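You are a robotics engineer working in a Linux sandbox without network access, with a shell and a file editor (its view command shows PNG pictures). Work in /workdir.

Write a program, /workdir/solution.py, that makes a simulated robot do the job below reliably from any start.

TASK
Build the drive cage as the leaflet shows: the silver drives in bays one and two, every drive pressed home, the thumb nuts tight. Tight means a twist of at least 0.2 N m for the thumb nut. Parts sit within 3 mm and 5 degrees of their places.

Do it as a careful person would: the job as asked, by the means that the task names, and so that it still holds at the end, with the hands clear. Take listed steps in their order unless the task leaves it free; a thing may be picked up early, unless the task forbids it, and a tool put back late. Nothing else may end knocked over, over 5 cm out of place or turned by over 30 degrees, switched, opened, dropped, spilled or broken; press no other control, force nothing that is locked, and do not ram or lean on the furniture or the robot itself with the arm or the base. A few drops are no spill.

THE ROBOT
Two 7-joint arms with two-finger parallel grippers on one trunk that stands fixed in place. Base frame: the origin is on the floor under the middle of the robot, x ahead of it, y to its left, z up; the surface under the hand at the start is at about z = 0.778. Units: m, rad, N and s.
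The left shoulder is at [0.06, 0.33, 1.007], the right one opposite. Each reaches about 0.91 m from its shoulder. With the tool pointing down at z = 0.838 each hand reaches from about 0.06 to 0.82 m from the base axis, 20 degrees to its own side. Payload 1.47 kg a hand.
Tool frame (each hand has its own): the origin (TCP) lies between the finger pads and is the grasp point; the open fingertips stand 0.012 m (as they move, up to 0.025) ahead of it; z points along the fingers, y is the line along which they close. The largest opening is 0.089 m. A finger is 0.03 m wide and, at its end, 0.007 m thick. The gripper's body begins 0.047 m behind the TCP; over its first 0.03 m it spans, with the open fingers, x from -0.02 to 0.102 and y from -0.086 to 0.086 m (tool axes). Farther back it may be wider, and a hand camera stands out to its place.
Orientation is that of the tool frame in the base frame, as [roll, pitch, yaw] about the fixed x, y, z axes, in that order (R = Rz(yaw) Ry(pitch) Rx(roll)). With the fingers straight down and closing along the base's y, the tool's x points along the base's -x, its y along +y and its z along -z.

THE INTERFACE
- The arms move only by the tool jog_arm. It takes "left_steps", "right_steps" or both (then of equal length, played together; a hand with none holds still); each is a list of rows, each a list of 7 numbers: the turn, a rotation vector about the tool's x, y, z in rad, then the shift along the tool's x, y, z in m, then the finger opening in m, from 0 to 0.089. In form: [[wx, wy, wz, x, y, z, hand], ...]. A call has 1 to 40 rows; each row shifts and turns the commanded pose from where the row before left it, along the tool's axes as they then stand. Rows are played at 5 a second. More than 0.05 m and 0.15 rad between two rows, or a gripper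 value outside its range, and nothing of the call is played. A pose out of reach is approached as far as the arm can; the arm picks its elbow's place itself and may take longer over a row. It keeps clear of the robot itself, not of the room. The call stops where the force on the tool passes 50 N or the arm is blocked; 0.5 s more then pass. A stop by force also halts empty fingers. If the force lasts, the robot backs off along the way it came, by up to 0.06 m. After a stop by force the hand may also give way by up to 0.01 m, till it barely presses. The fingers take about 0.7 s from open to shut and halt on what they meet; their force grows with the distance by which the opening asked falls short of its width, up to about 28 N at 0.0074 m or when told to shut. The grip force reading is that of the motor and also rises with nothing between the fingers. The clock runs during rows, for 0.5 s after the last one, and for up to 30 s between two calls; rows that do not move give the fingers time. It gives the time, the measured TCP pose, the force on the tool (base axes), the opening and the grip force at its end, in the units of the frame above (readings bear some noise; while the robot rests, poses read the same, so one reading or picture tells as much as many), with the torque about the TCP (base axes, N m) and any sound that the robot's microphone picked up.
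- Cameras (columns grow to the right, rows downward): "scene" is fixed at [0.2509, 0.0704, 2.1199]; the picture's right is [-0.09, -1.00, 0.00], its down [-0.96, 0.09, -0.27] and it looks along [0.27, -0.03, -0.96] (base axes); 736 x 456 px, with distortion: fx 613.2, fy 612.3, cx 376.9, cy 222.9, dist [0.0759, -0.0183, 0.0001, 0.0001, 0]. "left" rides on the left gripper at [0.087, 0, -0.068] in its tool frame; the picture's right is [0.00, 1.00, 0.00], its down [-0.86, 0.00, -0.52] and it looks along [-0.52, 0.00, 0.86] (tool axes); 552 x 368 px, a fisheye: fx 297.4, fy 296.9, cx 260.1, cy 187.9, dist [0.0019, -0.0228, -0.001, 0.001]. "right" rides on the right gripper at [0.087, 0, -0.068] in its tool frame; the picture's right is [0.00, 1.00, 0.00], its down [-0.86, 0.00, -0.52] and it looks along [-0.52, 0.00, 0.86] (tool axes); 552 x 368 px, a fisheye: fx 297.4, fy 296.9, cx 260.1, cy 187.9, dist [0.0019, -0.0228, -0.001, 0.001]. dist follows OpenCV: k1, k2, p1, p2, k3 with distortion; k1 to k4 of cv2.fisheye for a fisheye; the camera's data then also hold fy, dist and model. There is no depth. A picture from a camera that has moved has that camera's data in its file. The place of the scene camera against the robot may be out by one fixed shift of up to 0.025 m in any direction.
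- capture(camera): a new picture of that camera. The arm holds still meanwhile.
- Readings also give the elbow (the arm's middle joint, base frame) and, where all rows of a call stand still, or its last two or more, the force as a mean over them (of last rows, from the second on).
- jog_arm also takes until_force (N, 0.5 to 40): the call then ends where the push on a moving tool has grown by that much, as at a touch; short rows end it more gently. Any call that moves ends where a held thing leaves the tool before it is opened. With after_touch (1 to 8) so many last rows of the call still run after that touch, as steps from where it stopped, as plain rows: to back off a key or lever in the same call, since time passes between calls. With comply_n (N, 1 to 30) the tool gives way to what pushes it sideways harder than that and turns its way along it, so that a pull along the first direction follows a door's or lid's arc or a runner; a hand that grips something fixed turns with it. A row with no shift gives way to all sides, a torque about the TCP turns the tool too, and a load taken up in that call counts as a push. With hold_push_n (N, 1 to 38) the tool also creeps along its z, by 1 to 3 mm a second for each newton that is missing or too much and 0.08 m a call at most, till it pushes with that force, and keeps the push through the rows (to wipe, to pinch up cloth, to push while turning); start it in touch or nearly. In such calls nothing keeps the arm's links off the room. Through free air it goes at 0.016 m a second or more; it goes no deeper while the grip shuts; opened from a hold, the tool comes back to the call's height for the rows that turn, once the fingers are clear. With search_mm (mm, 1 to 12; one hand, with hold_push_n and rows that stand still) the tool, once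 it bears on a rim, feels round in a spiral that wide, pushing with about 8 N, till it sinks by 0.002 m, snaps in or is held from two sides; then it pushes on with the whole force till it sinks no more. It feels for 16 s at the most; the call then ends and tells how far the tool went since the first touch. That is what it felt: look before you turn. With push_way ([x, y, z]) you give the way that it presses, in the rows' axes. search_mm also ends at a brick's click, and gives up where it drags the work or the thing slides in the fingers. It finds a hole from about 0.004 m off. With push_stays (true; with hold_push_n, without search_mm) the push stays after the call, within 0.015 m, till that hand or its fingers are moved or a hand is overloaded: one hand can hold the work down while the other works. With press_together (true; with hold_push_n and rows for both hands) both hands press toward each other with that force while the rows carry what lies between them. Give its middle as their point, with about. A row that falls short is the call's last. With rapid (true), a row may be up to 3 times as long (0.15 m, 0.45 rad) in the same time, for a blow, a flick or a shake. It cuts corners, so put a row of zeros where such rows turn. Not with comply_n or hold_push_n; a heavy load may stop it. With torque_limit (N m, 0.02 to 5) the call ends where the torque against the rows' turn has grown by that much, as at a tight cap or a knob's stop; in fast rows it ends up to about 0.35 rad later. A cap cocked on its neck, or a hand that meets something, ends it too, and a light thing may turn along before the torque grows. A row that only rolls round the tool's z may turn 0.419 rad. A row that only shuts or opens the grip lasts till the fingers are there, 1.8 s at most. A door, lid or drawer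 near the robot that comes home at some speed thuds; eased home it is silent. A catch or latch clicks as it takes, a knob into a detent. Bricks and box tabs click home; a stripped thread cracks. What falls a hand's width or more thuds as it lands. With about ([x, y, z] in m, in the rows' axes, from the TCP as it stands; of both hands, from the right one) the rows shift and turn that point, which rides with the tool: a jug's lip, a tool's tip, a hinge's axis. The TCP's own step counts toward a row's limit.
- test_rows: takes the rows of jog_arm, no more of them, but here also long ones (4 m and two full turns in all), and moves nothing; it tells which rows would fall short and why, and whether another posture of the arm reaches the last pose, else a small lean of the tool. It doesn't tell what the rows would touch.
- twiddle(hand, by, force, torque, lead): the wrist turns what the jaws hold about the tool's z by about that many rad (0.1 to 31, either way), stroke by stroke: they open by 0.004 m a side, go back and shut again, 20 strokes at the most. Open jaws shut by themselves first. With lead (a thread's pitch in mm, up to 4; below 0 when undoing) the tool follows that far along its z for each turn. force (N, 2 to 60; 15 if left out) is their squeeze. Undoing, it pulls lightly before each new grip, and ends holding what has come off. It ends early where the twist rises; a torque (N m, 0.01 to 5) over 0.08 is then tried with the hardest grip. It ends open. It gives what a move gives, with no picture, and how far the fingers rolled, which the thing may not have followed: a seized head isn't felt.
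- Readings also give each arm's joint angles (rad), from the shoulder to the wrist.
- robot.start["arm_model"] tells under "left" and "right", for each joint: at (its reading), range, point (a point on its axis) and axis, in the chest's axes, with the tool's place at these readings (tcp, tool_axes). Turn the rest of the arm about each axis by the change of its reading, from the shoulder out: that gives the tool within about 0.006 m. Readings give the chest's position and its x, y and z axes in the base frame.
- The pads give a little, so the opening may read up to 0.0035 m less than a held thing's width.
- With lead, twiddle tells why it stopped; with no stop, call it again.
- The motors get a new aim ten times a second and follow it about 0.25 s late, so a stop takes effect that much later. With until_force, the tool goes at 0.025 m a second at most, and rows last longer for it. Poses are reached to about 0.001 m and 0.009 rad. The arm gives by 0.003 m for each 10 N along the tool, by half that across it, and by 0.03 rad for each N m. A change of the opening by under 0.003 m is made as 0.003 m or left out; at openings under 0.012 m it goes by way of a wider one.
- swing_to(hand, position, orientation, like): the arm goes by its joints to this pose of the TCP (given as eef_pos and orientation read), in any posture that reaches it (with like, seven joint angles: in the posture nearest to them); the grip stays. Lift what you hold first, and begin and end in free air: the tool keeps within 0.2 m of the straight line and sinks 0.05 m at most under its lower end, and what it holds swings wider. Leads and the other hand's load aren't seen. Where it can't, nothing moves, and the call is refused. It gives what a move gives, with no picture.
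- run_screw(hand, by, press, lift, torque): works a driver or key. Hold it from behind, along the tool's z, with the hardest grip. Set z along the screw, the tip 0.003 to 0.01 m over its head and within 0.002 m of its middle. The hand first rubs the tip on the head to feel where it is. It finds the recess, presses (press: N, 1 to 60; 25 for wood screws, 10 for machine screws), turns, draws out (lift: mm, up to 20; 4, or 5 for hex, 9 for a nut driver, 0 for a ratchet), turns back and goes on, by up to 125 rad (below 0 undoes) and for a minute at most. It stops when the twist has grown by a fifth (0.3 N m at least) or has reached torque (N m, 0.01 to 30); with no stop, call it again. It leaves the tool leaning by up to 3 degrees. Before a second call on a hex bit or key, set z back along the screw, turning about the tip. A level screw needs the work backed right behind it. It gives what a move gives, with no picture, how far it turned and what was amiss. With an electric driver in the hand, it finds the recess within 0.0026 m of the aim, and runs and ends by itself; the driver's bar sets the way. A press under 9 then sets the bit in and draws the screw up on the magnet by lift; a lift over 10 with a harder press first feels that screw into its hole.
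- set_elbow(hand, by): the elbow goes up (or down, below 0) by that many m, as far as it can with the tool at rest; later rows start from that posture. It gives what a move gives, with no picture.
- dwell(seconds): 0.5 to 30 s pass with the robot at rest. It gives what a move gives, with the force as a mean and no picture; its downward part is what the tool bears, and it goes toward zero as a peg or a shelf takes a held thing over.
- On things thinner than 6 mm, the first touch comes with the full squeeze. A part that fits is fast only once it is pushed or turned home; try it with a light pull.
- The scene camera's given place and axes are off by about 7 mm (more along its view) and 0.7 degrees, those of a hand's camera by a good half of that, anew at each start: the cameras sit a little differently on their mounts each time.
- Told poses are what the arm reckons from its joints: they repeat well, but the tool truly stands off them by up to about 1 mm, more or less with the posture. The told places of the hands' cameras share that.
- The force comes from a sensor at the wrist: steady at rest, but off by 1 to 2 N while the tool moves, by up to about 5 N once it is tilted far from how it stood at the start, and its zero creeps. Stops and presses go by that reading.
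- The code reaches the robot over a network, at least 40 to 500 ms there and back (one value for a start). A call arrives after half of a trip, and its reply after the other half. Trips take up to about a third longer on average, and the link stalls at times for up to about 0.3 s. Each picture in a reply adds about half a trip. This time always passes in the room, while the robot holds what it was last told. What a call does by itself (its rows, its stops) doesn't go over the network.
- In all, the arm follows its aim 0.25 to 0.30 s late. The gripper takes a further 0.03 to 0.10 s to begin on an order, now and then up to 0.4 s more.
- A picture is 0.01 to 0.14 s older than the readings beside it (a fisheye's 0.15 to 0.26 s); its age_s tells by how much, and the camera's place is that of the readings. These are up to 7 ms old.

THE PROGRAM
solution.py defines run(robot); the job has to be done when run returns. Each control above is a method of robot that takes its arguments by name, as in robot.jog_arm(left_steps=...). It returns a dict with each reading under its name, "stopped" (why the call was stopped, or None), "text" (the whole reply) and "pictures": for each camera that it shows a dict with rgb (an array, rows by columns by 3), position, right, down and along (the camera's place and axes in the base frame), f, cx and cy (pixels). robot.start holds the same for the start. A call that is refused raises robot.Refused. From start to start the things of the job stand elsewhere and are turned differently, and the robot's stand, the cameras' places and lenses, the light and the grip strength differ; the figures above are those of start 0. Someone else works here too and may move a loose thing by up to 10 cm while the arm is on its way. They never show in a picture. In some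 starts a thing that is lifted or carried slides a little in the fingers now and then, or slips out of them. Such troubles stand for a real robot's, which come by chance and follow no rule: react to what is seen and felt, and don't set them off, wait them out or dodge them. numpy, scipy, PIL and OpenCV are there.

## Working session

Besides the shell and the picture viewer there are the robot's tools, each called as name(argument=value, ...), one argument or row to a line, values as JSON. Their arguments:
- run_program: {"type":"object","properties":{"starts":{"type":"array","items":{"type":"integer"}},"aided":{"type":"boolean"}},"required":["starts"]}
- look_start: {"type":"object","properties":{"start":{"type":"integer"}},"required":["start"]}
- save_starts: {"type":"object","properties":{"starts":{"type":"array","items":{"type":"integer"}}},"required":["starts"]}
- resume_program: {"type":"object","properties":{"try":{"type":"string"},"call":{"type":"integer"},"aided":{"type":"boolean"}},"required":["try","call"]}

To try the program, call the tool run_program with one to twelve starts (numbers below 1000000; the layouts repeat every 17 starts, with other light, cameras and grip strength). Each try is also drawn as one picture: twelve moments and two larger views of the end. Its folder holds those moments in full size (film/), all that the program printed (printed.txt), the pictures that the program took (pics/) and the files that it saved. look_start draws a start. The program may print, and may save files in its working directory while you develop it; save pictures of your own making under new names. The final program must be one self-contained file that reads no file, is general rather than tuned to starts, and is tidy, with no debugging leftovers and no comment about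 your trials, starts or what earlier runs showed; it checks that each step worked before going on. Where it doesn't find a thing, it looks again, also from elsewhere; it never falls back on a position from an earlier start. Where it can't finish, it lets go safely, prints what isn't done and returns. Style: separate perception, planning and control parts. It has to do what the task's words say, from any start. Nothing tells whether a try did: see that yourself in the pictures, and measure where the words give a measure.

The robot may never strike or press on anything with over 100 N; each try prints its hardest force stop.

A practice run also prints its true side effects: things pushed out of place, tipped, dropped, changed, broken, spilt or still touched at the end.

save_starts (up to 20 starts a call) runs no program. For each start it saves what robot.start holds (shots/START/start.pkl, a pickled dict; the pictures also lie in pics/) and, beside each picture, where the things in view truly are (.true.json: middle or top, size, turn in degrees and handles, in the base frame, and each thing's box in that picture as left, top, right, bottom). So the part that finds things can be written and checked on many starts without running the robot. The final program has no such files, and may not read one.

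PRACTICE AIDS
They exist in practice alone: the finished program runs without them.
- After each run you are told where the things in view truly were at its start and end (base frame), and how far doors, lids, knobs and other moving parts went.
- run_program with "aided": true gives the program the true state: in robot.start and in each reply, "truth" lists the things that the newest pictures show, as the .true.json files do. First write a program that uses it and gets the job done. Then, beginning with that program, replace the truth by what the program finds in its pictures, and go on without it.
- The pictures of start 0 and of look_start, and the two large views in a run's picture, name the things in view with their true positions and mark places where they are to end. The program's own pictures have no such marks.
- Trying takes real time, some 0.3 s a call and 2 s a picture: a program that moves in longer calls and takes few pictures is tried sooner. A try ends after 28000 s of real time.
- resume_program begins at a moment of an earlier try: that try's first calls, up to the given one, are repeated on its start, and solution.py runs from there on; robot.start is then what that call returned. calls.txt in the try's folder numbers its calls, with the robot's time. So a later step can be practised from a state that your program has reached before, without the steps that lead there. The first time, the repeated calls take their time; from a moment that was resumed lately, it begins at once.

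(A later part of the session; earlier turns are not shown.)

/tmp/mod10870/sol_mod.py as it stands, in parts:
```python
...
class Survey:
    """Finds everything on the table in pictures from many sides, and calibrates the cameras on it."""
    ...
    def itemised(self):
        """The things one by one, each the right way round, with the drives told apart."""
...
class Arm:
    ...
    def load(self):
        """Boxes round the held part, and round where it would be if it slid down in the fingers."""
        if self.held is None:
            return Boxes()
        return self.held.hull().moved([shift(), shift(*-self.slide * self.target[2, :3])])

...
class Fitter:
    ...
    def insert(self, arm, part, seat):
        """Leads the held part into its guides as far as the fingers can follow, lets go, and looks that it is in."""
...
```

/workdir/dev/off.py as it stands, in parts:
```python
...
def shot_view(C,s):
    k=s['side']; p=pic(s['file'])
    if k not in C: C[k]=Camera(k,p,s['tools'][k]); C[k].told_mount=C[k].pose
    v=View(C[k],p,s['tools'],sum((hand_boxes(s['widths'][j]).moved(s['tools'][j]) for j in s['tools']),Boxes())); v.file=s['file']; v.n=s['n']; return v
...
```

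```bash
cd /workdir; cat src/30_finding.py
```

```text
# ----------------------------------------------------------------------------
# Perception: finding the things on the table
# ----------------------------------------------------------------------------

TABLE_AREA = (200, -640), (920, 560)
SLIDES = (0, 4, -4, 8, 12, 16)


def besides(things, *left_out):
    return [thing for thing in things if thing not in left_out]


def face_values(views, thing, points, normal, others, image_of, squarely=0.6):
    """What the pictures hold at some points of a thing's face, wherever they are seen squarely enough."""
    values = []
    for view in views:
        pose, eye = thing.pose_in(view), view.eye[:3, 3]
        spots = apply(pose, points)
        pixels = view.project(spots)
        seen = view.camera.shows(pixels) & (unit(eye - spots) @ pose[:3, :3] @ normal > squarely)
        seen &= ~view.screens(others).hide(eye, spots)
        values.extend(sample(image_of(view), pixels)[seen])
    return np.array(values)


def brightness(views, drive, others):
    """How light a drive's top is, beside its label."""
    points = [(x, y, 100) for x in (-2, 2) for y in (12, 18, 24)]
    values = face_values(views, drive, points, Z, others, lambda view: view.image / np.median(view.image))
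    return np.median(values) if len(values) else 0.0


def end_contrast(views, drive, others):
    """How plainly a drive shows its light top label and its dark connector, each beside two plain stretches."""
    total = 0.0
    for view, (height, face, least) in itertools.product(views, ((100, Z, 0.05), (0, -Z, 0.25))):
        stretches = range(-24, -9, 3), range(10, 25, 3), np.arange(28, 34) * face[2]
        strips = [face_values([view], drive, list(itertools.product((-1.5, 1.5), stretch, [height])), face, others,
                              lambda view: view.image, 0.3) for stretch in stretches]
        if min(map(len, strips)) > 5:
            patch, *plain = (face[2] * np.log(strip.mean() + 0.02) for strip in strips)
            total += np.clip(patch - max(plain) - least, 0, 0.3)
    return total


def lettering(views, floor, others):
    """How much print there is where the floor has its bay numbers, over that between them."""
    amounts = []
    for offset in (0, 10):
        points = [(x + offset + dx, y, 4.8) for x in BAYS for dx in (-1.5, 0, 1.5) for y in (-54, -52.5, -51)]
        values = face_values(views, floor, points, Z, others, lambda view: view.tensor[..., 0] + view.tensor[..., 2])
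        amounts.append(np.sqrt(values).mean() if len(values) else 1.0)
    return amounts[0] / amounts[1]


def evidence(views, thing, others):
    """How much speaks for a thing lying this way round: edges and markings that show count for it, the rest against."""
    if thing.name == "floor":
        return lettering(views, thing, others)
    marked = thing.shape.joined(MARKINGS.get(thing.shape, Shape()), np.eye(4))
    amount = (edge_scores(views, Thing(thing.name, marked, thing.pose, thing.holder), others) - 0.28).sum()
    return amount + (200 * end_contrast(views, thing, others) if thing.shape is DRIVE.shape else 0)


def right_way_round(views, thing, ways, others, freedom, expected=None):
    """Of poses with the same outline, the one borne out best; one like the expected has the benefit of doubt."""
    def merit(pose):
        amount = evidence(views, thing.at(pose), others)
        #D log('   way',thing.name,fmt(pose),'%.1f'%amount)
        return amount + (0.3 * abs(amount) if expected is not None and apart(pose, expected)[1] < 40 else 0)

    fits = [best_fit(views, thing, [way], others, freedom) for way in ways]
    return max((pose for pose, score in fits if score > 0), key=merit, default=ways[0])


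def filled_rack(name):
    size, part, slots = RACKS[name]
    shape = rack_shape(*size)
    for slot in slots:
        shape = shape.joined(KINDS[part].shape, slot)
    return shape


def empty_rack(name):
    size, part, slots = RACKS[name]
    shape, foot = rack_shape(*size), KINDS[part].shape.hull.corners().max((0, 1)) + 0.7
    for slot in slots:
        shape.mark(at_height(slot, size[2])[:3, 3], foot[0] * X, foot[1] * Y, Z)
    return shape


def hull_of(things):
    return sum((thing.hull() for thing in things if thing.holder is None), Boxes())


class Survey:
    """Finds everything on the table in pictures from many sides, and calibrates the cameras on it."""

    LARGE = [*RACKS, "floor", "cover"]
    ALL = [*LARGE, "backplane", "leaflet"] + 4 * ["nut"]

    def __init__(self, views, opening):
        self.views, self.things = views, []
        cameras = {view.camera for view in views}
        hands = [calibrate_on_fingers([view for view in views if view.camera is camera], opening) for camera in cameras]
        self.search(self.LARGE, 0.28)
        refine(views, {**{thing: FLAT for thing in self.things}, **{fingers: FIXED for fingers in hands},
                       **{camera: MOUNT_ERROR for camera in cameras}, **{view: ARM_ERROR for view in views}},
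               reaches=(5, 4, 3, 2, 2, 2))
        self.things = [thing for thing in self.things if support(views, thing, besides(self.things, thing)) > 0.4]
        self.search(self.ALL, 0.38)

    def missing(self, names=ALL):
        return list((Counter(names) - Counter(thing.name for thing in self.things)).elements())

    @staticmethod
    def as_laid_out(name):
        """A thing's shape before the work begins, and the ways in which it may stand then."""
        if name in RACKS:
            return filled_rack(name), spins(5, 180)
        if name == "leaflet":
            return leaflet_shape(), [turn(Z, yaw) for yaw in range(-130, -49, 2)]
        if name == "backplane":
            return KINDS[name].shape, [raised(spin, 10) for spin in spins(5)]
        return KINDS[name].shape, spins(360) if name == "nut" else spins(4, 180)

    def search(self, names, needed):
        grid = EdgeGrid([view.without(self.things) for view in self.views], *TABLE_AREA)
        for name in self.missing(names):
            shape, poses = self.as_laid_out(name)
            thing, taken = Thing(name, shape, np.eye(4)), hull_of(self.things)
            places = grid.candidates(shape, poses, lambda pose: shape.boxes.moved(pose).gap(taken) > -5,
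                                     30 if name == "nut" else 2, 5)
            thing.pose, score = best_fit(self.views, thing, places, self.things)
            #D log('survey',name,fmt(thing.pose),'%.2f'%score)
            if score > needed:
                self.things.append(thing)

    def itemised(self):
        """The things one by one, each the right way round, with the drives told apart."""
        things = []
        for thing in self.things:
            if thing.name in RACKS:
                _, name, slots = RACKS[thing.name]
                things += [Thing(name, KINDS[name].shape, thing.pose @ slot) for slot in slots]
                thing = Thing(thing.name, empty_rack(thing.name), thing.pose)
            elif thing.name == "backplane":
                things.append(Thing("stand", stand_shape(), at_height(thing.pose, 0)))
            things.append(thing)
        for thing in things:
            if thing.name in ("floor", "backplane", "wall", "black drive"):
                ways = [thing.pose, thing.pose @ HALF_TURN]
                thing.pose = right_way_round(self.views, thing, ways, besides(things, thing), FLAT)
        drives = [thing for thing in things if thing.name == "black drive"]
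        #D log('drives',[round(brightness(self.views, drive, besides(things, drive)),2) for drive in drives])
        for drive in sorted(drives, key=lambda drive: brightness(self.views, drive, besides(things, drive)))[3:]:
            drive.name = "silver drive"
        return things


def grounded(shape, pose, height=0.0):
    """The pose moved up or down till the shape's lowest corner is at that height."""
    return raised(pose, height - shape.hull.moved(pose).corners()[..., 2].min())


def stances(shape, tilts, heights, step):
    """Poses in which a shape rests on a face or leans on an edge, but for a half turn about its own upright."""
    rotations = []
    for tilt, flip in itertools.product(tilts, (np.eye(4), turn(X, 180))):
        for rotation in (turn(X, tilt) @ flip, turn(Y, tilt) @ flip, turn(X, 90) @ turn(Z, tilt) @ flip):
            if not any(np.allclose(rotation[2], other[2], atol=1e-3) for other in rotations):
                rotations.append(rotation)
    poses = [grounded(shape, rotation, height) for rotation in rotations for height in heights]
    return [spin @ pose for pose in poses for spin in spins(step, 180)]


def turned_in_place(shape, pose, angles):
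    """The poses that turns about each axis through the shape's middle make of a pose."""
    middle = shift(*shape.middle())
    return [pose @ middle @ turn(axis, angle) @ inverse(middle) for axis in (X, Y, Z) for angle in angles]


def in_own_axes(freedom, pose):
    return (freedom.reshape(2, 3) @ np.abs(pose[:3, :3])).ravel()


def levelled(shape, pose):
    """The nearest pose in which the shape has a face square on the table."""
    axis = pose[:3, np.abs(pose[2, :3]).argmax()]
    middle = shift(*apply(pose, shape.middle()))
    tipping = turn(unit(np.cross(axis, Z) * np.sign(axis[2])), np.degrees(np.arccos(min(abs(axis[2]), 1))))
    return grounded(shape, middle @ tipping @ inverse(middle) @ pose)


class Search:
    """Looks for a lost thing among the others, however it stands, lies or leans.

    The hints are poses that are tried first. Edges that the other things account for are no support here.
    """

    FAINT, SURE = 0.18, 0.42

    def __init__(self, views, thing, others, hints):
        self.views = [view.without(others) for view in views]
        self.thing, self.others, self.hints = thing, others, hints
        self.shape, self.taken, self.barred = thing.shape, hull_of(others), Boxes()
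        for other in others:
            if other.name not in RACKS or KINDS[RACKS[other.name][1]].shape is not thing.shape:
                self.barred += hull_of([other]).grown(15 if other.name == "leaflet" else 0)

    def is_possible(self, pose):
        """Whether the thing would rest on something, and reach into nothing but its rack or a hinted guide.

        The leaflet is given a wide berth, since its pictures may look like parts.
        """
        hull, middle = self.shape.hull.moved(pose), self.shape.middle()
        if min(hull.corners()[..., 2].min(), hull.gap(self.taken, 7)) > 6:
            return False
        return self.shape.boxes.moved(pose).gap(self.barred, 0) > -7 or any(
            np.linalg.norm(apply(pose - hint, middle)) < 10 and abs(pose[:3, 2] @ hint[:3, 2]) > 0.97
            for hint in self.hints)

    def fit(self, poses, freedom=FREE):
        """The best possible find near any of the poses."""
        doubt = len(self.views) * len(self.shape.samples) / 30
        return best_fit(self.views, self.thing, poses, self.others, freedom, doubt, self.is_possible)

    def polished(self, poses):
        """The same, bettered by small turns, half turns, and steps of about one bay, for as long as they help."""
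        pose, score = self.fit(poses)
        while score > 0.1:
            steps = [pose @ spin @ shift(*19 * way[:3, 0]) for spin in spins(180) for way in spins(90)]
            better, better_score = self.fit(turned_in_place(self.shape, pose, (-12, -5, 5, 12, 180)) + steps)
            if better_score < score + 0.005:
                break
            pose, score = better, better_score
        return pose, score

    def ways_to_lie(self):
        """Sets of poses to try everywhere, the plainest first."""
        near = self.taken.distances(np.r_[self.thing.pose[:2, 3], 60])[:, 0] < 120
        tops = self.taken.corners()[near, :, 2].max(1)
        tops = np.unique((tops[tops < 125] / 4).round()) * 4
        if self.thing.name == "nut":
            return [NUT_STANCES, [raised(pose, top) for pose in NUT_STANCES for top in tops]]
        sets = [stances(self.shape, (0, 90), [0], 5), stances(self.shape, np.arange(0, 180, 7.5), [0], 7.5),
                stances(self.shape, (0, 90), range(4, 130, 4), 7.5), stances(self.shape, range(0, 180, 10), tops, 10),
                stances(self.shape, range(0, 180, 15), range(10, 125, 8), 15)]
        if self.thing.name == "floor":
            return [[pose for pose in poses if tilt_of(pose) < 25] for poses in sets[:2]]
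        return sets

    def best(self, area):
        small = self.thing.name == "nut"
        grid = EdgeGrid(self.views, *area, 2.5 if small else 4.0)
        finds = [self.polished([self.thing.pose, *self.hints])]
        #D log('  hint',self.thing.name,fmt(finds[0][0]),'%.2f'%finds[0][1])
        for poses in self.ways_to_lie():
            if finds[-1][1] > self.SURE:
                break
            finds.append(self.polished(grid.candidates(self.shape, poses, self.is_possible, 3, 25 if small else 12)))
            #D log('  search',len(poses),fmt(finds[-1][0]),'%.2f'%finds[-1][1])
        return best_find(finds)

    def settled(self, pose):
        """The pose made level on the table, if the pictures allow that."""
        level = levelled(self.shape, pose)
        level, level_score = self.fit([level], in_own_axes(FLAT, level))
        stands_free = self.shape.hull.moved(level).gap(self.taken) > 2 and apart(level, pose)[0] < 4
        return level if level_score > self.fit([pose])[1] - (0.1 if stands_free else 0.03) else pose


class Scene:
    """What is known to stand on the table. The cage is its floor joined with the parts fitted so far."""

    HELD = np.array([4, 0.3, 5, 0.0007, 0.08, 0.004])
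    OFFERED = np.array([3, 2, 3, 0.03, 0.06, 0.03])
    SETTLED = np.array([2, 2, 0.5, 0.002, 0.002, 0.02])
    OTHER_ARM = np.array([1, 1, 1, 0.002, 0.002, 0.002])

    def __init__(self, things):
        self.things, self.fitted = things, []
        self.cage = self.named("floor")[0]
        self.origins = {thing: thing.pose for thing in things}

    def named(self, name):
        return [thing for thing in self.things if thing.name == name]

    def others(self, *things):
        return besides(self.things, *things)

    def absorb(self, part, seat):
        self.things.remove(part)
        self.fitted.append((part.name, seat))
        self.cage.shape = self.cage.shape.joined(part.shape, seat)
        self.cage.pose = shift(*self.cage.pose[:2, 3]) @ turn(Z, yaw_of(self.cage.pose))

    def displacements(self, thing):
        """Poses that the cage may have been pushed to, or a held part may have slid and swung to."""
        if thing is self.cage:
            return [thing.pose @ shift(x, y) @ turn(Z, yaw)
                    for x, y, yaw in itertools.product(range(-12, 13, 6), range(-12, 13, 6), (-4, 0, 4))]
        return [shift(x) @ turn(Y, angle) @ shift(z=z) @ thing.pose
                for x, z, angle in itertools.product((0, -6, 6), SLIDES, (0, -8, 8, -16, 16)) if thing.holder]

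    def confirm(self, views, thing):
        """Brings a thing's pose up to date, or raises Lost if it is not about where it was."""
        freedom = in_own_axes(self.OFFERED if thing.holder else self.SETTLED, thing.pose)
        doubt = 25 if thing is self.cage else 3
        pose, score = best_fit(views, thing, [thing.pose], self.others(thing), freedom, doubt)
        if score < 0.4:
            poses = [thing.pose, *self.displacements(thing)]
            pose, score = best_fit(views, thing, poses, self.others(thing), freedom, doubt)
        #D log('  confirm',thing.name,'%.2f'%score,difference(thing.pose,pose)*[1,1,1,57,57,57])
        if score < 0.3:
            raise Lost(thing, "is not where it was")
        thing.pose = pose

    def confirm_for_grasp(self, views, part):
        """The same from near by, where it also shows best which way round a loose nut or a drive is."""
        believed, others = part.pose, self.others(part)
        if part.name == "nut" and part.holder is None:
            over = grounded(part.shape, believed @ shift(z=18) @ turn(X, 180), part.hull().corners()[..., 2].min())
            part.pose = right_way_round(views, part, [believed, over], others, in_own_axes(self.SETTLED, believed))
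        self.confirm(views, part)
        if part.shape is DRIVE.shape:
            part.pose = right_way_round(views, part, self.ways_round(part, part.pose), others, FIXED, believed)
        if apart(believed, part.pose)[1] > (7 if part.holder else 90):
            raise Trouble(f"the {part.name} lies otherwise than was thought")

    def likely_poses(self, thing, seat):
        """What a lost thing may have fallen into: a vacant slot of its sort, or its guides in the cage."""
        poses, taken = [], [other.pose for other in self.others(thing) if other.shape is thing.shape]
        for owner, origin in self.origins.items():
            if (owner is thing or owner.shape is thing.shape) and all(apart(origin, pose)[0] > 10 for pose in taken):
                angles = (-22, -14, -6, 6, 14, 22) if apart(origin, thing.pose)[0] < 150 else ()
                leaning = [origin @ turn(axis, angle) for axis in (X, Y) for angle in angles]
                poses += [grounded(thing.shape, pose, origin[2, 3]) for pose in (origin, *leaning)]
        return poses + ([] if seat is None else self.heights_in(thing, seat))

    def ways_round(self, thing, pose):
        """The poses that a find may stand for. A cage with parts in it is not taken to have turned far."""
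        if thing is self.cage:
            ways = sorted([pose, pose @ HALF_TURN], key=lambda way: apart(way, thing.pose)[1])
            return ways[:1] if self.fitted else ways
        return [pose] if thing.name == "nut" else [pose, *turned_in_place(thing.shape, pose, [180])]

    def locate(self, views, thing, seat, area):
        """Moves a lost thing to where it fits best within an area, and tells how well it does."""
        if not views:
            return 0.0
        others = self.others(thing)
        if thing is not self.cage:
            with contextlib.suppress(Lost):
                self.confirm(views, self.cage)
        elif self.fitted:
            others = [other for other in others if hull_of([other]).gap(thing.hull()) > 0]
        search = Search(views, thing, others, self.likely_poses(thing, seat))
        pose, score = search.best(np.clip(area, *TABLE_AREA))
        if score > Search.FAINT:
            expected = None if thing is self.cage else thing.pose
            pose = right_way_round(views, thing, self.ways_round(thing, pose), others, FREE, expected)
            thing.pose = search.settled(pose)
        return score

    def measure_held(self, views, part):
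        """Finds how a held part sits in the fingers and lies to the cage, from its own and the other hand's view."""
        freedom = in_own_axes(self.HELD, part.pose)
        stage = {self.cage: self.SETTLED, **{view: self.OTHER_ARM for view in views[1:]}}
        #D before=part.pose,self.cage.pose,views[-1].pose
        self.confirm(views, self.cage)
        refine(views, stage, self.others(self.cage), (4, 3, 3))
        pose, score = best_fit(views, part, [shift(z=z) @ part.pose for z in SLIDES], self.others(part), freedom)
        if score < 0.42:
            pose, score = best_fit(views, part, self.displacements(part), self.others(part), freedom)
        if score < 0.25:
            raise Trouble(f"the {part.name} is not made out in the hand")
        part.pose = pose
        refine(views, {part: freedom, **stage}, self.others(part, self.cage), (2, 2, 2))
        #D log('  held',np.array([support(views, thing, self.others(thing)) for thing in (part, self.cage)]),*[difference(a,b)*[1,1,1,57,57,57] for a,b in zip(before,(part.pose,self.cage.pose,views[-1].pose))])

    def heights_in(self, part, seat):
        """The poses that a part passes in its guides, from its seat upward."""
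        heights = np.arange(seat[2, 3], KINDS[part.name].engaged + 3, 5)
        return [self.cage.pose @ at_height(seat, height) for height in heights]

    def is_in_guides(self, part, seat):
        kind = KINDS[part.name]
        relative = inverse(self.cage.pose @ seat) @ part.pose
        turned = min(apart(relative, symmetry)[1] for symmetry in kind.symmetries)
        straight = tilt_of(relative) < 8 if part.name == "nut" else turned < 4
        return (part.holder is None and straight and np.hypot(*relative[:2, 3]) < 3
                and seat[2, 3] + relative[2, 3] < kind.engaged + 1)

    def find_in_guides(self, views, part, seat):
        """Finds how high a released part stands, or raises Lost if it is not in its guides."""
        self.confirm(views, self.cage)
        freedom = np.array([1, 1, 3, 0.01, 0.01, 0.01])
        pose, score = best_fit(views, part, self.heights_in(part, seat), self.others(part), freedom)
        #D log('  seat','%.2f'%score,difference(self.cage.pose @ seat, pose)*[1,1,1,57,57,57])
        if score < 0.3 or not self.is_in_guides(part.at(pose), seat):
            raise Lost(part, "is not in its guides")
        part.pose = pose
```

```bash
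cd /workdir; tail -4 runs/042_start211/log.txt; grep survey runs/042_start200/log.txt | head -30; cat dev/sur.py; cat src/20_perception.py
```

```text
[40 87s]   move right (534.5,-38.8,217.0) yaw -69.9 tilt 169.8 22 rows 2.5s err 0.5 [ 0.4  0.3  0.3  1.6 -0.3  1.3  1.9]
[42 92s]   move right (407.8,-29.7,239.0) yaw 0.1 tilt 164.8 18 rows 3.0s err 0.5 [ 0.4 -0.2  0.3  2.2 -0.1  1.   0.8]
[44 98s]   move right (533.8,-81.0,217.0) yaw 70.1 tilt 169.8 23 rows 3.1s err 0.5 [ 0.3  0.1  0.1  1.9  0.1  1.  -0.8]
[45 98s] survey wall rack (631.4,-195.7,-0.0) yaw 90.0 tilt 0.0 0.43
[46 114s] survey wall rack (629.7,-195.0,-0.0) yaw 90.1 tilt 0.0 0.40
[46 114s] survey divider rack (490.6,245.0,-0.0) yaw 90.0 tilt 0.0 0.53
[46 114s] survey drive rack (615.0,244.9,-0.0) yaw 90.0 tilt 0.0 0.48
[46 114s] survey floor (375.7,-49.7,0.0) yaw 119.9 tilt 0.0 0.68
[46 114s] survey cover (537.9,-472.8,0.0) yaw 106.8 tilt 0.0 0.57
[46 114s] survey backplane (656.7,13.3,10.0) yaw -100.2 tilt 0.0 0.71
[46 114s] survey leaflet (724.0,-70.6,0.0) yaw -89.6 tilt 0.0 0.50
[46 114s] survey nut (409.1,-320.7,-0.0) yaw 0.1 tilt 0.0 0.79
[46 114s] survey nut (511.3,-238.6,-0.0) yaw -0.7 tilt 0.0 0.76
[46 114s] survey nut (480.5,-187.5,0.0) yaw 0.0 tilt 0.0 0.73
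[46 114s] survey nut (559.4,24.6,-0.0) yaw -1.7 tilt 0.0 0.71
"""replays the surveys of runs"""
import sys; sys.path.insert(0,'/workdir/dev')
from off import *
import sol_mod as M
def one(run):
    R=load(run); S=[s for s in R['shots'] if not s['things']]; C={}; V=[shot_view(C,s) for s in S]; L=[]; M.log=lambda *a:L.append(a)
    sv=Survey(V,60); T=sv.itemised(); old=next(s['things'] for s in R['shots'] if s['things'])
    worst=max(((min((apart(t.pose@s,p)[0]+apart(t.pose@s,p)[1]*(t.name not in('nut','leaflet','stand')) for n,p,_ in old if n==t.name for s in (spins(180) if 'rack' in t.name or t.name in('divider','cover') else [np.eye(4)])),default=999),t.name) for t in T))
    W=[a for a in L if a[0]=='   way']; m=[(a[1][:2],sorted([float(a[3]),float(b[3])])[::-1]) for a,b in zip(W[::2],W[1::2])]
    return f"{run[5:]} {sv.missing()} worst {worst[0]:.1f} {worst[1]} nuts {[a[3] for a in L if a[:2]==('survey','nut')]} "+' '.join(f'{n}:{x:.0f}/{y:.0f}' if n!='fl' else f'fl:{x}/{y}' for n,(x,y) in m)
with multiprocessing.Pool(2) as P:
    for r in P.imap(one,[r for r in sorted(sum((glob.glob('runs/'+g) for g in sys.argv[1:]),[])) if os.path.exists(r+'/rec.pkl')]): print(r.replace("'",''),flush=True)


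# ----------------------------------------------------------------------------
# Perception: fitting the models' edges to pictures of the hand cameras
# ----------------------------------------------------------------------------

FIXED = np.zeros(6)
FLAT = np.array([10, 10, 0, 0, 0, 0.2])
FREE = np.array([10, 10, 10, 0.2, 0.2, 0.2])
ARM_ERROR = np.array([0.3, 0.3, 0.3, 0.001, 0.001, 0.001])
MOUNT_ERROR = np.array([4, 4, 4, 0.008, 0.008, 0.008])


class Thing:
    """A shape at a pose: in the base frame, or in the tool frame of the hand that holds it."""

    def __init__(self, name, shape, pose, holder=None):
        self.name, self.shape, self.pose, self.holder = name, shape, pose, holder

    def at(self, pose):
        return Thing(self.name, self.shape, pose, self.holder)

    def hull(self):
        return self.shape.hull.moved(self.pose)

    def pose_in(self, view):
        return self.pose if self.holder is None else view.tools[self.holder] @ self.pose


def picture_pose(picture):
    axes = np.array([picture["right"], picture["down"], picture["along"]]).T
    position = np.array(picture["position"]) * 1000 - TABLE_HEIGHT * Z
    return make_pose(Rotation.from_matrix(axes).as_matrix(), position)


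class Camera:
    """A fisheye camera on a hand. Its pose is the mount in the tool frame: as told, till it is calibrated."""

    def __init__(self, side, picture, tool):
        self.side = side
        self.focal = np.array([picture["f"], picture["fy"]])
        self.centre = np.array([picture["cx"], picture["cy"]])
        self.distortion = np.r_[1, picture["dist"]][::-1]
        self.size = np.array(picture["rgb"].shape[1::-1])
        self.pose = inverse(tool) @ picture_pose(picture)
        pixels = np.stack(np.meshgrid(*(np.arange(n) for n in self.size)), -1)
        offsets = (pixels - self.centre) / self.focal
        angles = np.linspace(0, 1.3, 200)
        angle = np.interp(np.linalg.norm(offsets, axis=2), self.bent(angles), angles)[..., None]
        rays = np.concatenate([unit(offsets) * np.sin(angle), np.cos(angle)], axis=2)
        self.coarse_rays = rays[2::4, 2::4]
        self.pixel_axes = [unit(np.gradient(rays, axis=axis)).astype(np.float32) for axis in (1, 0)]

    def bent(self, angle):
        return angle * np.polyval(self.distortion, angle * angle)

    def project(self, points):
        radius = np.hypot(points[..., 0], points[..., 1]) + 1e-9
        scale = self.bent(np.minimum(np.arctan2(radius, points[..., 2]), 1.3)) / radius
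        return points[..., :2] * scale[..., None] * self.focal + self.centre

    def shows(self, pixels, border=4):
        column, row = np.moveaxis(pixels, -1, 0)
        width, height = self.size - 1 - border
        inside = (column >= border) & (row >= border) & (column <= width) & (row <= height)
        return inside & ((column - self.centre[0]) ** 2 + (row - self.centre[1]) ** 2 < self.focal[0] ** 2)


def sample(image, pixels):
    rows = np.asarray(pixels, np.float32).reshape(len(pixels), -1, 2)
    values = cv2.remap(image, rows, None, cv2.INTER_LINEAR, borderMode=cv2.BORDER_REPLICATE)
    return values.reshape(np.shape(pixels)[:-1] + image.shape[2:])


def pairs_of(first, second):
    """The six distinct products of a symmetric form in two vectors."""
    i, j = [0, 1, 2, 0, 0, 1], [0, 1, 2, 1, 2, 2]
    return first[..., i] * second[..., j]


class View:
    """A picture with where the hands were. Its pose is that of the hand that took it."""

    def __init__(self, camera, picture, tools, hands):
        self.camera, self.hands = camera, hands
        self.pose, self.other_tools = tools[camera.side], dict(tools)
        self.image = cv2.GaussianBlur((picture["rgb"].astype(np.float32) / 255) ** 0.75, (0, 0), 0.7)
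        across, down = (cv2.Sobel(self.image, -1, dx, 1 - dx) / 8 for dx in (1, 0))
        self.tensor = np.stack([(across * across).sum(2), (across * down).sum(2), (down * down).sum(2)], 2)
        self.noise = 6 * np.median(self.tensor[..., 0] + self.tensor[..., 2]) + 2e-5
        self.heeded = np.ones_like(self.tensor[..., 0])

    @property
    def tools(self):
        return {**self.other_tools, self.camera.side: self.pose}

    @property
    def eye(self):
        return self.pose @ self.camera.pose

    def project(self, points):
        return self.camera.project(apply(inverse(self.eye), points))

    def screens(self, things):
        """The boxes that may hide something in this view."""
        return sum((thing.shape.boxes.moved(thing.pose_in(self)) for thing in things), self.hands).grown(1.0)

    def visible(self, thing, screens):
        pose, eye = thing.pose_in(self), self.eye[:3, 3]
        points, _, seen = thing.shape.outline(pose, eye)
        seen &= self.camera.shows(self.project(points))
        if not len(thing.shape.boxes.poses):
            return seen
        screens = screens + thing.shape.boxes.moved(pose).grown(-0.3)
        seen[seen] = ~screens.hide(eye, points[seen] + 0.8 * unit(eye - points[seen]))
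        return seen

    def clear_of_hands(self):
        rays = self.camera.coarse_rays
        hidden = self.hands.grown(2.0).hide(self.eye[:3, 3], apply(self.eye, 400 * rays))
        mask = (~hidden).reshape(rays.shape[:2]).astype(np.uint8)
        return cv2.resize(mask, tuple(self.camera.size.tolist()), interpolation=cv2.INTER_NEAREST) > 0

    def without(self, known):
        """The same view, but blind to the edges of known things."""
        view = copy.copy(self)
        view.heeded = self.heeded.copy()
        for _, thing, seen in sightings([self], known, ()):
            points, tangents, _ = thing.shape.outline(thing.pose_in(self), self.eye[:3, 3])
            ends = points[seen, None] + np.array([[-3], [3]]) * tangents[seen, None]
            cv2.polylines(view.heeded, self.project(ends).round().astype(np.int32), False, 0, 2)
        return view

    def edge_field(self, blur):
        """Per pixel, a quadratic form that tells how well a direction in space fits the edge there."""
        xx, xy, yy = np.moveaxis(self.tensor, 2, 0)
        share = cv2.erode(self.heeded, np.ones((3, 3))) / (cv2.dilate(xx + yy, np.ones((5, 5))) + self.noise)
        gain = np.hypot(1, blur / 0.8)
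        cosine, sine = (gain * cv2.GaussianBlur(part * share, (0, 0), blur)[..., None] for part in (xx - yy, 2 * xy))
        limit = np.maximum(1, np.hypot(cosine, sine))
        right, down = (axes @ self.eye[:3, :3].T.astype(np.float32) for axes in self.camera.pixel_axes)
        form = (cosine * (pairs_of(down, down) - pairs_of(right, right))
                - sine * (pairs_of(right, down) + pairs_of(down, right)))
        return (form / limit * np.float32([1, 1, 1, 2, 2, 2])).astype(np.float32)

    def match(self, points, tangents, reach):
        """Looks for the edge nearest to each sample, within so many pixels.

        Gives its offset in pixels, its strength from 0 to 1, and how the sample's own
        offset grows with a shift in space.
        """
        sideways = unit(np.cross(points - self.eye[:3, 3], tangents))
        pixel, ahead, beside = self.project(points + 0.1 * np.array([0 * points, tangents, sideways]))
        along = unit(ahead - pixel)
        normal = along[:, ::-1] * [1, -1]
        steps = np.arange(-np.ceil(2 * reach) - 1, np.ceil(2 * reach) + 2) / 2
        profile = pixel[:, None] + steps[:, None] * normal[:, None]
        tensor = sum(sample(self.tensor, profile + k * along[:, None]) for k in (-1.2, 0, 1.2)) / 3
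        nx, ny = normal.T[..., None]
        energy = tensor[..., 0] * nx * nx + 2 * tensor[..., 1] * nx * ny + tensor[..., 2] * ny * ny
        clean = np.maximum(energy - 2 * (tensor[..., 0] + tensor[..., 2] - energy), 0)[:, 1:-1]
        size = np.sqrt(np.maximum(energy, 0))
        before, middle, after = size[:, :-2], size[:, 1:-1], size[:, 2:]
        strength = clean / (clean + self.noise) * ((middle >= before) & (middle > after))
        strength *= sample(self.heeded, profile[:, 1:-1])
        merit = strength * middle ** 0.3 * np.exp(-(steps[1:-1] / reach) ** 2)
        best = np.arange(len(points)), merit.argmax(1)
        fraction = (after - before)[best] / np.maximum(2 * (2 * middle - before - after)[best], 1e-9)
        offset = steps[1:-1][best[1]] + np.clip(fraction, -0.5, 0.5) / 2
        return offset, strength[best], sideways * ((beside - pixel) * normal).sum(1, keepdims=True) / 0.1


def sightings(views, things, others):
    """For each view and thing, the edge samples that nothing hides."""
    found = []
    for view, thing in itertools.product(views, things):
        seen = view.visible(thing, view.screens(t for t in (*things, *others) if t is not thing))
        if seen.any():
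            found.append((view, thing, seen))
    return found


def measure(view, thing, seen, reach):
    points, tangents, _ = thing.shape.outline(thing.pose_in(view), view.eye[:3, 3])
    return (points[seen], *view.match(points[seen], tangents[seen], reach))


def refine(views, freedoms, others=(), reaches=(5, 4, 3, 2, 2)):
    """Moves things, and views and cameras too if listed, till the edges agree with the pictures.

    freedoms gives for each how far it may be from its present pose, along and about its own axes.
    """
    things = [item for item in freedoms if isinstance(item, Thing)]
    columns = {item: 6 * index + np.arange(6) for index, item in enumerate(freedoms)}
    starts = {item: item.pose for item in freedoms}
    stiffness = 1 / np.maximum(np.concatenate(list(freedoms.values())), 1e-6) ** 2
    for index, reach in enumerate(reaches):
        if index % 3 == 0:
            seen_samples = sightings(views, things, others)
        matrix = np.diag(stiffness)
        vector = stiffness * np.concatenate([difference(item.pose, starts[item]) for item in freedoms])
        for view, thing, seen in seen_samples:
            points, offset, strength, gradient = measure(view, thing, seen, reach)
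            frames = [(thing, thing.pose_in(view), 1), (view.camera, view.eye, -1)]
            if thing.holder != view.camera.side:
                frames.append((view, view.pose, -1))
            frames = [frame for frame in frames if frame[0] in columns]
            slopes = []
            for _, pose, sign in frames:
                local = sign * gradient @ pose[:3, :3]
                slopes += [local, np.cross(apply(inverse(pose), points), local)]
            slopes = np.hstack(slopes)
            weights = strength / (1 + (offset / (0.3 * reach)) ** 2)
            used = np.concatenate([columns[frame[0]] for frame in frames])
            matrix[np.ix_(used, used)] += slopes.T * weights @ slopes
            vector[used] += slopes.T @ (weights * offset)
        change = np.linalg.solve(matrix, vector)
        for item in freedoms:
            item.pose = item.pose @ nudge(change[columns[item]])


def edge_scores(views, thing, others):
    """How well the pictures bear out each of a thing's visible edge samples, from 0 to 1."""
    scores = [np.zeros(0)]
    for view, _, seen in sightings(views, [thing], others):
        _, offset, strength, _ = measure(view, thing, seen, 2)
        scores.append(strength * np.exp(-(offset / 1.2) ** 2))
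    return np.concatenate(scores)


def support(views, thing, others=(), doubt=3):
    """The share of a thing's visible edges that the pictures bear out, with so many more counted as not seen."""
    scores = edge_scores(views, thing, others)
    #D thing.count=len(scores)
    return scores.sum() / (len(scores) + doubt)


class EdgeGrid:
    """The edges that several views agree on, gathered in cells over a part of the table."""

    def __init__(self, views, low, high, step=3.0):
        self.views, self.step, self.layers = views, step, {}
        self.cells = np.stack(np.meshgrid(*(np.arange(a, b, step) for a, b in zip(low, high)), indexing="ij"), -1)
        self.fields = []
        for view in views:
            pixels_per_mm = view.camera.focal[0] / np.clip(1.15 * view.eye[2, 3], 150, 400)
            self.fields.append((view.edge_field(0.55 * step * pixels_per_mm), view.clear_of_hands()))

    def layer(self, index):
        if index not in self.layers:
            points = np.insert(self.cells.reshape(-1, 2), 2, index * self.step, axis=1)
            total, count = np.zeros((len(points), 6), np.float32), np.zeros((len(points), 1), np.float32)
            for view, (field, clear) in zip(self.views, self.fields):
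                pixels = view.project(points)
                shown = np.flatnonzero(view.camera.shows(pixels))
                columns, rows = pixels[shown].round().astype(int).T
                free = clear[rows, columns]
                total[shown[free]] += field[rows[free], columns[free]]
                count[shown[free]] += 1
            self.layers[index] = np.ascontiguousarray((total / (count + 0.5)).T)
        return self.layers[index]

    def scores(self, shape, pose):
        """How well the shape fits in each cell, with the pose's rotation and height."""
        seen = 0
        for way in itertools.product((-150, 150), (-150, 150), (300,)):
            points, tangents, facing = shape.outline(pose, pose[:3, 3] + way)
            seen = seen + facing / 4
        used = np.flatnonzero(seen * (points[:, 2] > -1.5))
        used = used[np.linspace(0, len(used) - 1, min(len(used), 130)).astype(int)]
        cells = (points[used] / self.step).round().astype(int)
        forms = (pairs_of(tangents[used], tangents[used]) * seen[used, None]).astype(np.float32)
        size, border = self.cells.shape[:2], np.abs(cells[:, :2]).max()
        total = np.zeros(np.add(size, 2 * border), np.float32)
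        for (i, j, k), form in zip(cells, forms):
            total[border - i:, border - j:][:size[0], :size[1]] += (form @ self.layer(k)).reshape(size)
        return total[border:border + size[0], border:border + size[1]] / seen[used].sum()

    def candidates(self, shape, poses, allowed, peaks, count):
        """So many of the best fitting places for the poses as are allowed, no two of them alike."""
        ranked, places = [], []
        for pose in poses:
            scores = self.scores(shape, pose)
            for _ in range(peaks):
                i, j = np.unravel_index(scores.argmax(), scores.shape)
                ranked.append((-scores[i, j], shift(*self.cells[i, j]) @ pose))
                scores[max(i - 3, 0):i + 4, max(j - 3, 0):j + 4] = -1
        for pose in by_cost(ranked):
            if len(places) < count and allowed(pose) and not any(is_near(pose, other, 8, 13) for other in places):
                places.append(pose)
        return places


def best_find(finds):
    """The best of some finds, each a pose with its support."""
    return max(finds, key=lambda find: find[1])


def best_fit(views, thing, poses, others, freedom=FLAT, doubt=3, allowed=lambda pose: True):
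    """Refines the thing from each of the poses, and gives the best find."""
    finds = [(thing.pose, 0.0)]
    for pose in poses:
        trial = thing.at(pose)
        refine(views, {trial: freedom}, others, (6, 4, 3, 2))
        if (thing.holder or trial.hull().corners()[..., 2].min() > -4) and allowed(trial.pose):
            finds.append((trial.pose, support(views, trial, others, doubt)))
    return best_find(finds)


def calibrate_on_fingers(views, opening):
    """Finds roughly where a camera sits on its hand, from the open fingers in its pictures."""
    camera = views[0].camera
    fingers = Thing("fingers", finger_shape(opening), np.eye(4), camera.side)
    points, tangents, _ = fingers.shape.outline(np.eye(4), camera.pose[:3, 3])
    shifts = np.array(list(itertools.product(np.arange(-18, 18.1, 1.5), repeat=3)))
    pixels = camera.project(apply(inverse(camera.pose), points - shifts[:, None]))
    columns, rows = np.moveaxis(np.clip(pixels.round(), 0, camera.size - 1).astype(int), 2, 0)
    scores = 0
    for view in views:
        turned = tangents @ view.pose[:3, :3].T
        scores = scores + (view.edge_field(2.0)[rows, columns] * pairs_of(turned, turned)).sum((1, 2))
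    camera.pose = shift(*shifts[np.argmax(scores)]) @ camera.pose
    refine(views, {fingers: FIXED, camera: MOUNT_ERROR * [1, 1, 1, 0.1, 0.1, 0.1]})
    return fingers
```

```bash
cd /workdir; (/usr/bin/time -v timeout 500 python3 dev/sur.py '042_start203' 2>&1 || timeout 500 python3 dev/sur.py '042_start203' 2>&1) | grep -v '^\s*\(Swaps\|File\|Socket\|Signals\|Page\|Average\|Major\|Minor\|Vol\|Invol\)' | tail -40
```

```text
bash: line 289: /usr/bin/time: No such file or directory
```

```bash
cd /workdir; cat > /tmp/mem.py <<'E'
import sys,resource,time; sys.path.insert(0,'/workdir/dev')
from off import *
import sol_mod as M
rss=lambda:resource.getrusage(resource.RUSAGE_SELF).ru_maxrss//1024
R=load('runs/'+sys.argv[1]); print('loaded',rss())
S=[s for s in R['shots'] if not s['things']]; C={}; V=[shot_view(C,s) for s in S]; print(len(V),'views',rss(),V[0].image.dtype,V[0].tensor.dtype,V[0].heeded.dtype)
t0=time.time()
M.log=lambda *a:print(*a,'rss',rss(),'t %.0f'%(time.time()-t0),flush=True)
sv=Survey(V,60); T=sv.itemised(); print(rss())
E
timeout 500 python3 /tmp/mem.py 042_start203 2>&1 | tail -40; cat dev/rec.py; ls -la runs/042_start2*/log.txt runs/042_start2*/solution.py
```

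```text
loaded 81
18 views 209 float32 float32 float32
survey wall rack (729.2,-195.2,0.0) yaw 90.0 tilt 0.0 0.45 rss 371 t 5
survey divider rack (590.0,244.6,-0.0) yaw 90.0 tilt 0.0 0.49 rss 390 t 8
survey drive rack (715.0,243.3,0.0) yaw 89.9 tilt 0.0 0.47 rss 401 t 10
survey floor (507.2,15.2,0.0) yaw 134.3 tilt 0.0 0.62 rss 407 t 11
survey cover (572.2,-212.3,0.0) yaw 83.1 tilt 0.0 0.66 rss 407 t 12
survey backplane (754.3,5.9,10.0) yaw -81.6 tilt 0.0 0.64 rss 407 t 15
survey leaflet (862.3,14.6,0.0) yaw -87.8 tilt 0.0 0.62 rss 407 t 19
survey nut (807.4,-101.2,0.0) yaw 1.0 tilt 0.0 0.72 rss 407 t 19
survey nut (646.4,-422.8,0.0) yaw -0.3 tilt 0.0 0.72 rss 407 t 20
survey nut (700.8,-343.1,-0.0) yaw -0.0 tilt 0.0 0.67 rss 407 t 20
survey nut (344.6,-156.8,-0.0) yaw 1.0 tilt 0.0 0.65 rss 407 t 20
   way wall (755.4,-194.8,4.0) yaw 90.0 tilt 0.0 202.4 rss 407 t 20
   way wall (755.3,-194.9,4.0) yaw -90.0 tilt 0.0 24.2 rss 407 t 20
   way wall (703.5,-194.8,4.0) yaw -90.1 tilt 0.0 367.8 rss 407 t 20
   way wall (703.6,-194.7,4.0) yaw 90.0 tilt 0.0 30.6 rss 407 t 20
   way black drive (714.7,151.9,4.0) yaw 91.2 tilt 0.0 120.2 rss 407 t 21
   way black drive (714.8,152.5,4.0) yaw -89.9 tilt 0.0 779.8 rss 407 t 21
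   way black drive (714.8,198.3,4.0) yaw 90.2 tilt 0.0 104.2 rss 407 t 21
   way black drive (714.8,198.4,4.0) yaw -89.9 tilt 0.0 313.1 rss 407 t 21
   way black drive (714.9,244.3,4.0) yaw 90.0 tilt 0.0 52.1 rss 407 t 21
   way black drive (715.0,244.5,4.0) yaw -90.1 tilt 0.0 499.6 rss 407 t 21
   way black drive (715.0,290.3,4.0) yaw 90.2 tilt 0.0 58.0 rss 407 t 21
   way black drive (715.0,290.4,4.0) yaw -89.8 tilt 0.0 481.1 rss 407 t 21
   way black drive (715.1,336.1,4.0) yaw 89.9 tilt 0.0 95.8 rss 407 t 22
   way black drive (715.1,336.2,4.0) yaw -90.1 tilt 0.0 176.8 rss 407 t 22
   way floor (507.8,15.3,0.0) yaw 134.1 tilt 0.0 1.1 rss 407 t 22
   way floor (507.8,15.3,0.0) yaw -45.9 tilt 0.0 3.1 rss 407 t 22
   way backplane (754.3,5.9,10.0) yaw -81.6 tilt 0.0 566.6 rss 407 t 22
   way backplane (754.3,5.9,10.0) yaw 98.4 tilt 0.0 356.3 rss 407 t 22
drives [np.float32(0.85), np.float32(1.92), np.float32(0.7), np.float32(0.77), np.float32(1.83)] rss 407 t 22
407
import pickle as _pickle, time as _time, os as _os
np.set_printoptions(precision=1,suppress=True,linewidth=200)
LOG=open('log.txt','w'); REC={'shots':[]}; NCALL=[0]; NOW=[0]; T0=_time.time(); BUILDER=[]
def log(*a): print(f'[{NCALL[0]} {NOW[0]:.0f}s]',*[np.array2string(x,precision=2) if isinstance(x,np.ndarray) and np.abs(x).max()<1 and len(x)==2 else x for x in a],file=LOG,flush=True)
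def fmt(p): return f'({p[0,3]:.1f},{p[1,3]:.1f},{p[2,3]:.1f}) yaw {yaw_of(p):.1f} tilt {tilt_of(p):.1f}'
_call=Rig.call
def call(self,name,**a):
    NCALL[0]+=1
    r=_call(self,name,**a); NOW[0]=r.get('t',NOW[0]); self.reply=r
    for l in r['text'].splitlines():
        if 'heard' in l: log('    ',l[:80])
    if r.get('stopped') and 'as much as was asked' not in r['stopped']: log('     STOP',r['stopped'][:110])
    if name=='capture':
        B=BUILDER[-1] if BUILDER else None
        REC['shots'].append(dict(n=NCALL[0],side=a['camera'],tools={k:m.pose for k,m in self.arms.items()},widths={k:m.width for k,m in self.arms.items()},joints={k:m.joints for k,m in self.arms.items()},mounts={k:m.camera and m.camera.pose for k,m in self.arms.items()},truth=r.get('truth'),
            things=B and B.room.scene and [(t.name,t.pose,t.holder) for t in B.room.scene.things],fitted=B and B.room.scene and list(getattr(B.room.scene,'fitted',[]))))
        _pickle.dump(REC,open('rec.pkl','wb'))
    return r
Rig.call=call
def truth_near(thing):
    key={'floor':'floor','wall':'wall','silver drive':'flash','black drive':'disk','nut':'nut'}.get(thing.name,thing.name)
    m=apply(thing.pose,thing.shape.middle()); T=[(np.array(t['centre'])*1e3-778*Z,t['yaw'],t['tilt']) for s in REC['shots'][-12:] for t in s['truth'] or [] if key in t['name']]
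    return 'middle',m,'truth',min(T,key=lambda t:np.linalg.norm(t[0]-m),default=None)
def note_locate(thing,hints,count):
    REC.setdefault('locates',[]).append(dict(index=BUILDER[-1].room.scene.things.index(thing),hints=hints,ns=[s['n'] for s in REC['shots'][len(REC['shots'])-count:]])); _pickle.dump(REC,open('rec.pkl','wb'))
_init=Builder.__init__
def init(self,robot): _init(self,robot); BUILDER.append(self)
Builder.__init__=init
_run=run
def run(robot):
    log('env',_os.cpu_count(),_os.environ.get('OMP_NUM_THREADS'),_os.environ.get('OPENBLAS_NUM_THREADS'))
    try: _run(robot)
    except Exception:
        import traceback; log(traceback.format_exc()); print('EXC',traceback.format_exc().splitlines()[-1])
    log('real %.0f cpu %.0f'%(_time.time()-T0,_time.process_time()))
-rw-r--r-- 1 agent agent  43501 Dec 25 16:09 runs/042_start200/log.txt
-rw-r--r-- 1 agent agent 123254 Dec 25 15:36 runs/042_start200/solution.py
-rw-r--r-- 1 agent agent  45183 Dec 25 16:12 runs/042_start201/log.txt
-rw-r--r-- 1 agent agent 123254 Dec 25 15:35 runs/042_start201/solution.py
-rw-r--r-- 1 agent agent  45034 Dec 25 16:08 runs/042_start202/log.txt
-rw-r--r-- 1 agent agent 123254 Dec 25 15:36 runs/042_start202/solution.py
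-rw-r--r-- 1 agent agent   2307 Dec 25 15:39 runs/042_start203/log.txt
-rw-r--r-- 1 agent agent 123254 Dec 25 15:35 runs/042_start203/solution.py
-rw-r--r-- 1 agent agent  45413 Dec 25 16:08 runs/042_start204/log.txt
-rw-r--r-- 1 agent agent 123254 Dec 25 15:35 runs/042_start204/solution.py
-rw-r--r-- 1 agent agent  42703 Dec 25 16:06 runs/042_start205/log.txt
-rw-r--r-- 1 agent agent 123254 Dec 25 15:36 runs/042_start205/solution.py
-rw-r--r-- 1 agent agent  46025 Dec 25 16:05 runs/042_start206/log.txt
-rw-r--r-- 1 agent agent 123254 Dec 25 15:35 runs/042_start206/solution.py
-rw-r--r-- 1 agent agent  43893 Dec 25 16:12 runs/042_start207/log.txt
-rw-r--r-- 1 agent agent 123254 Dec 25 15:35 runs/042_start207/solution.py
-rw-r--r-- 1 agent agent  45994 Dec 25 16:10 runs/042_start208/log.txt
-rw-r--r-- 1 agent agent 123254 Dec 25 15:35 runs/042_start208/solution.py
-rw-r--r-- 1 agent agent  45887 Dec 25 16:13 runs/042_start209/log.txt
-rw-r--r-- 1 agent agent 123254 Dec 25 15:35 runs/042_start209/solution.py
-rw-r--r-- 1 agent agent  58223 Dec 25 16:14 runs/042_start210/log.txt
-rw-r--r-- 1 agent agent 123254 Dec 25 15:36 runs/042_start210/solution.py
-rw-r--r-- 1 agent agent   2233 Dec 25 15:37 runs/042_start211/log.txt
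-rw-r--r-- 1 agent agent 123254 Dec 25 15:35 runs/042_start211/solution.py
```

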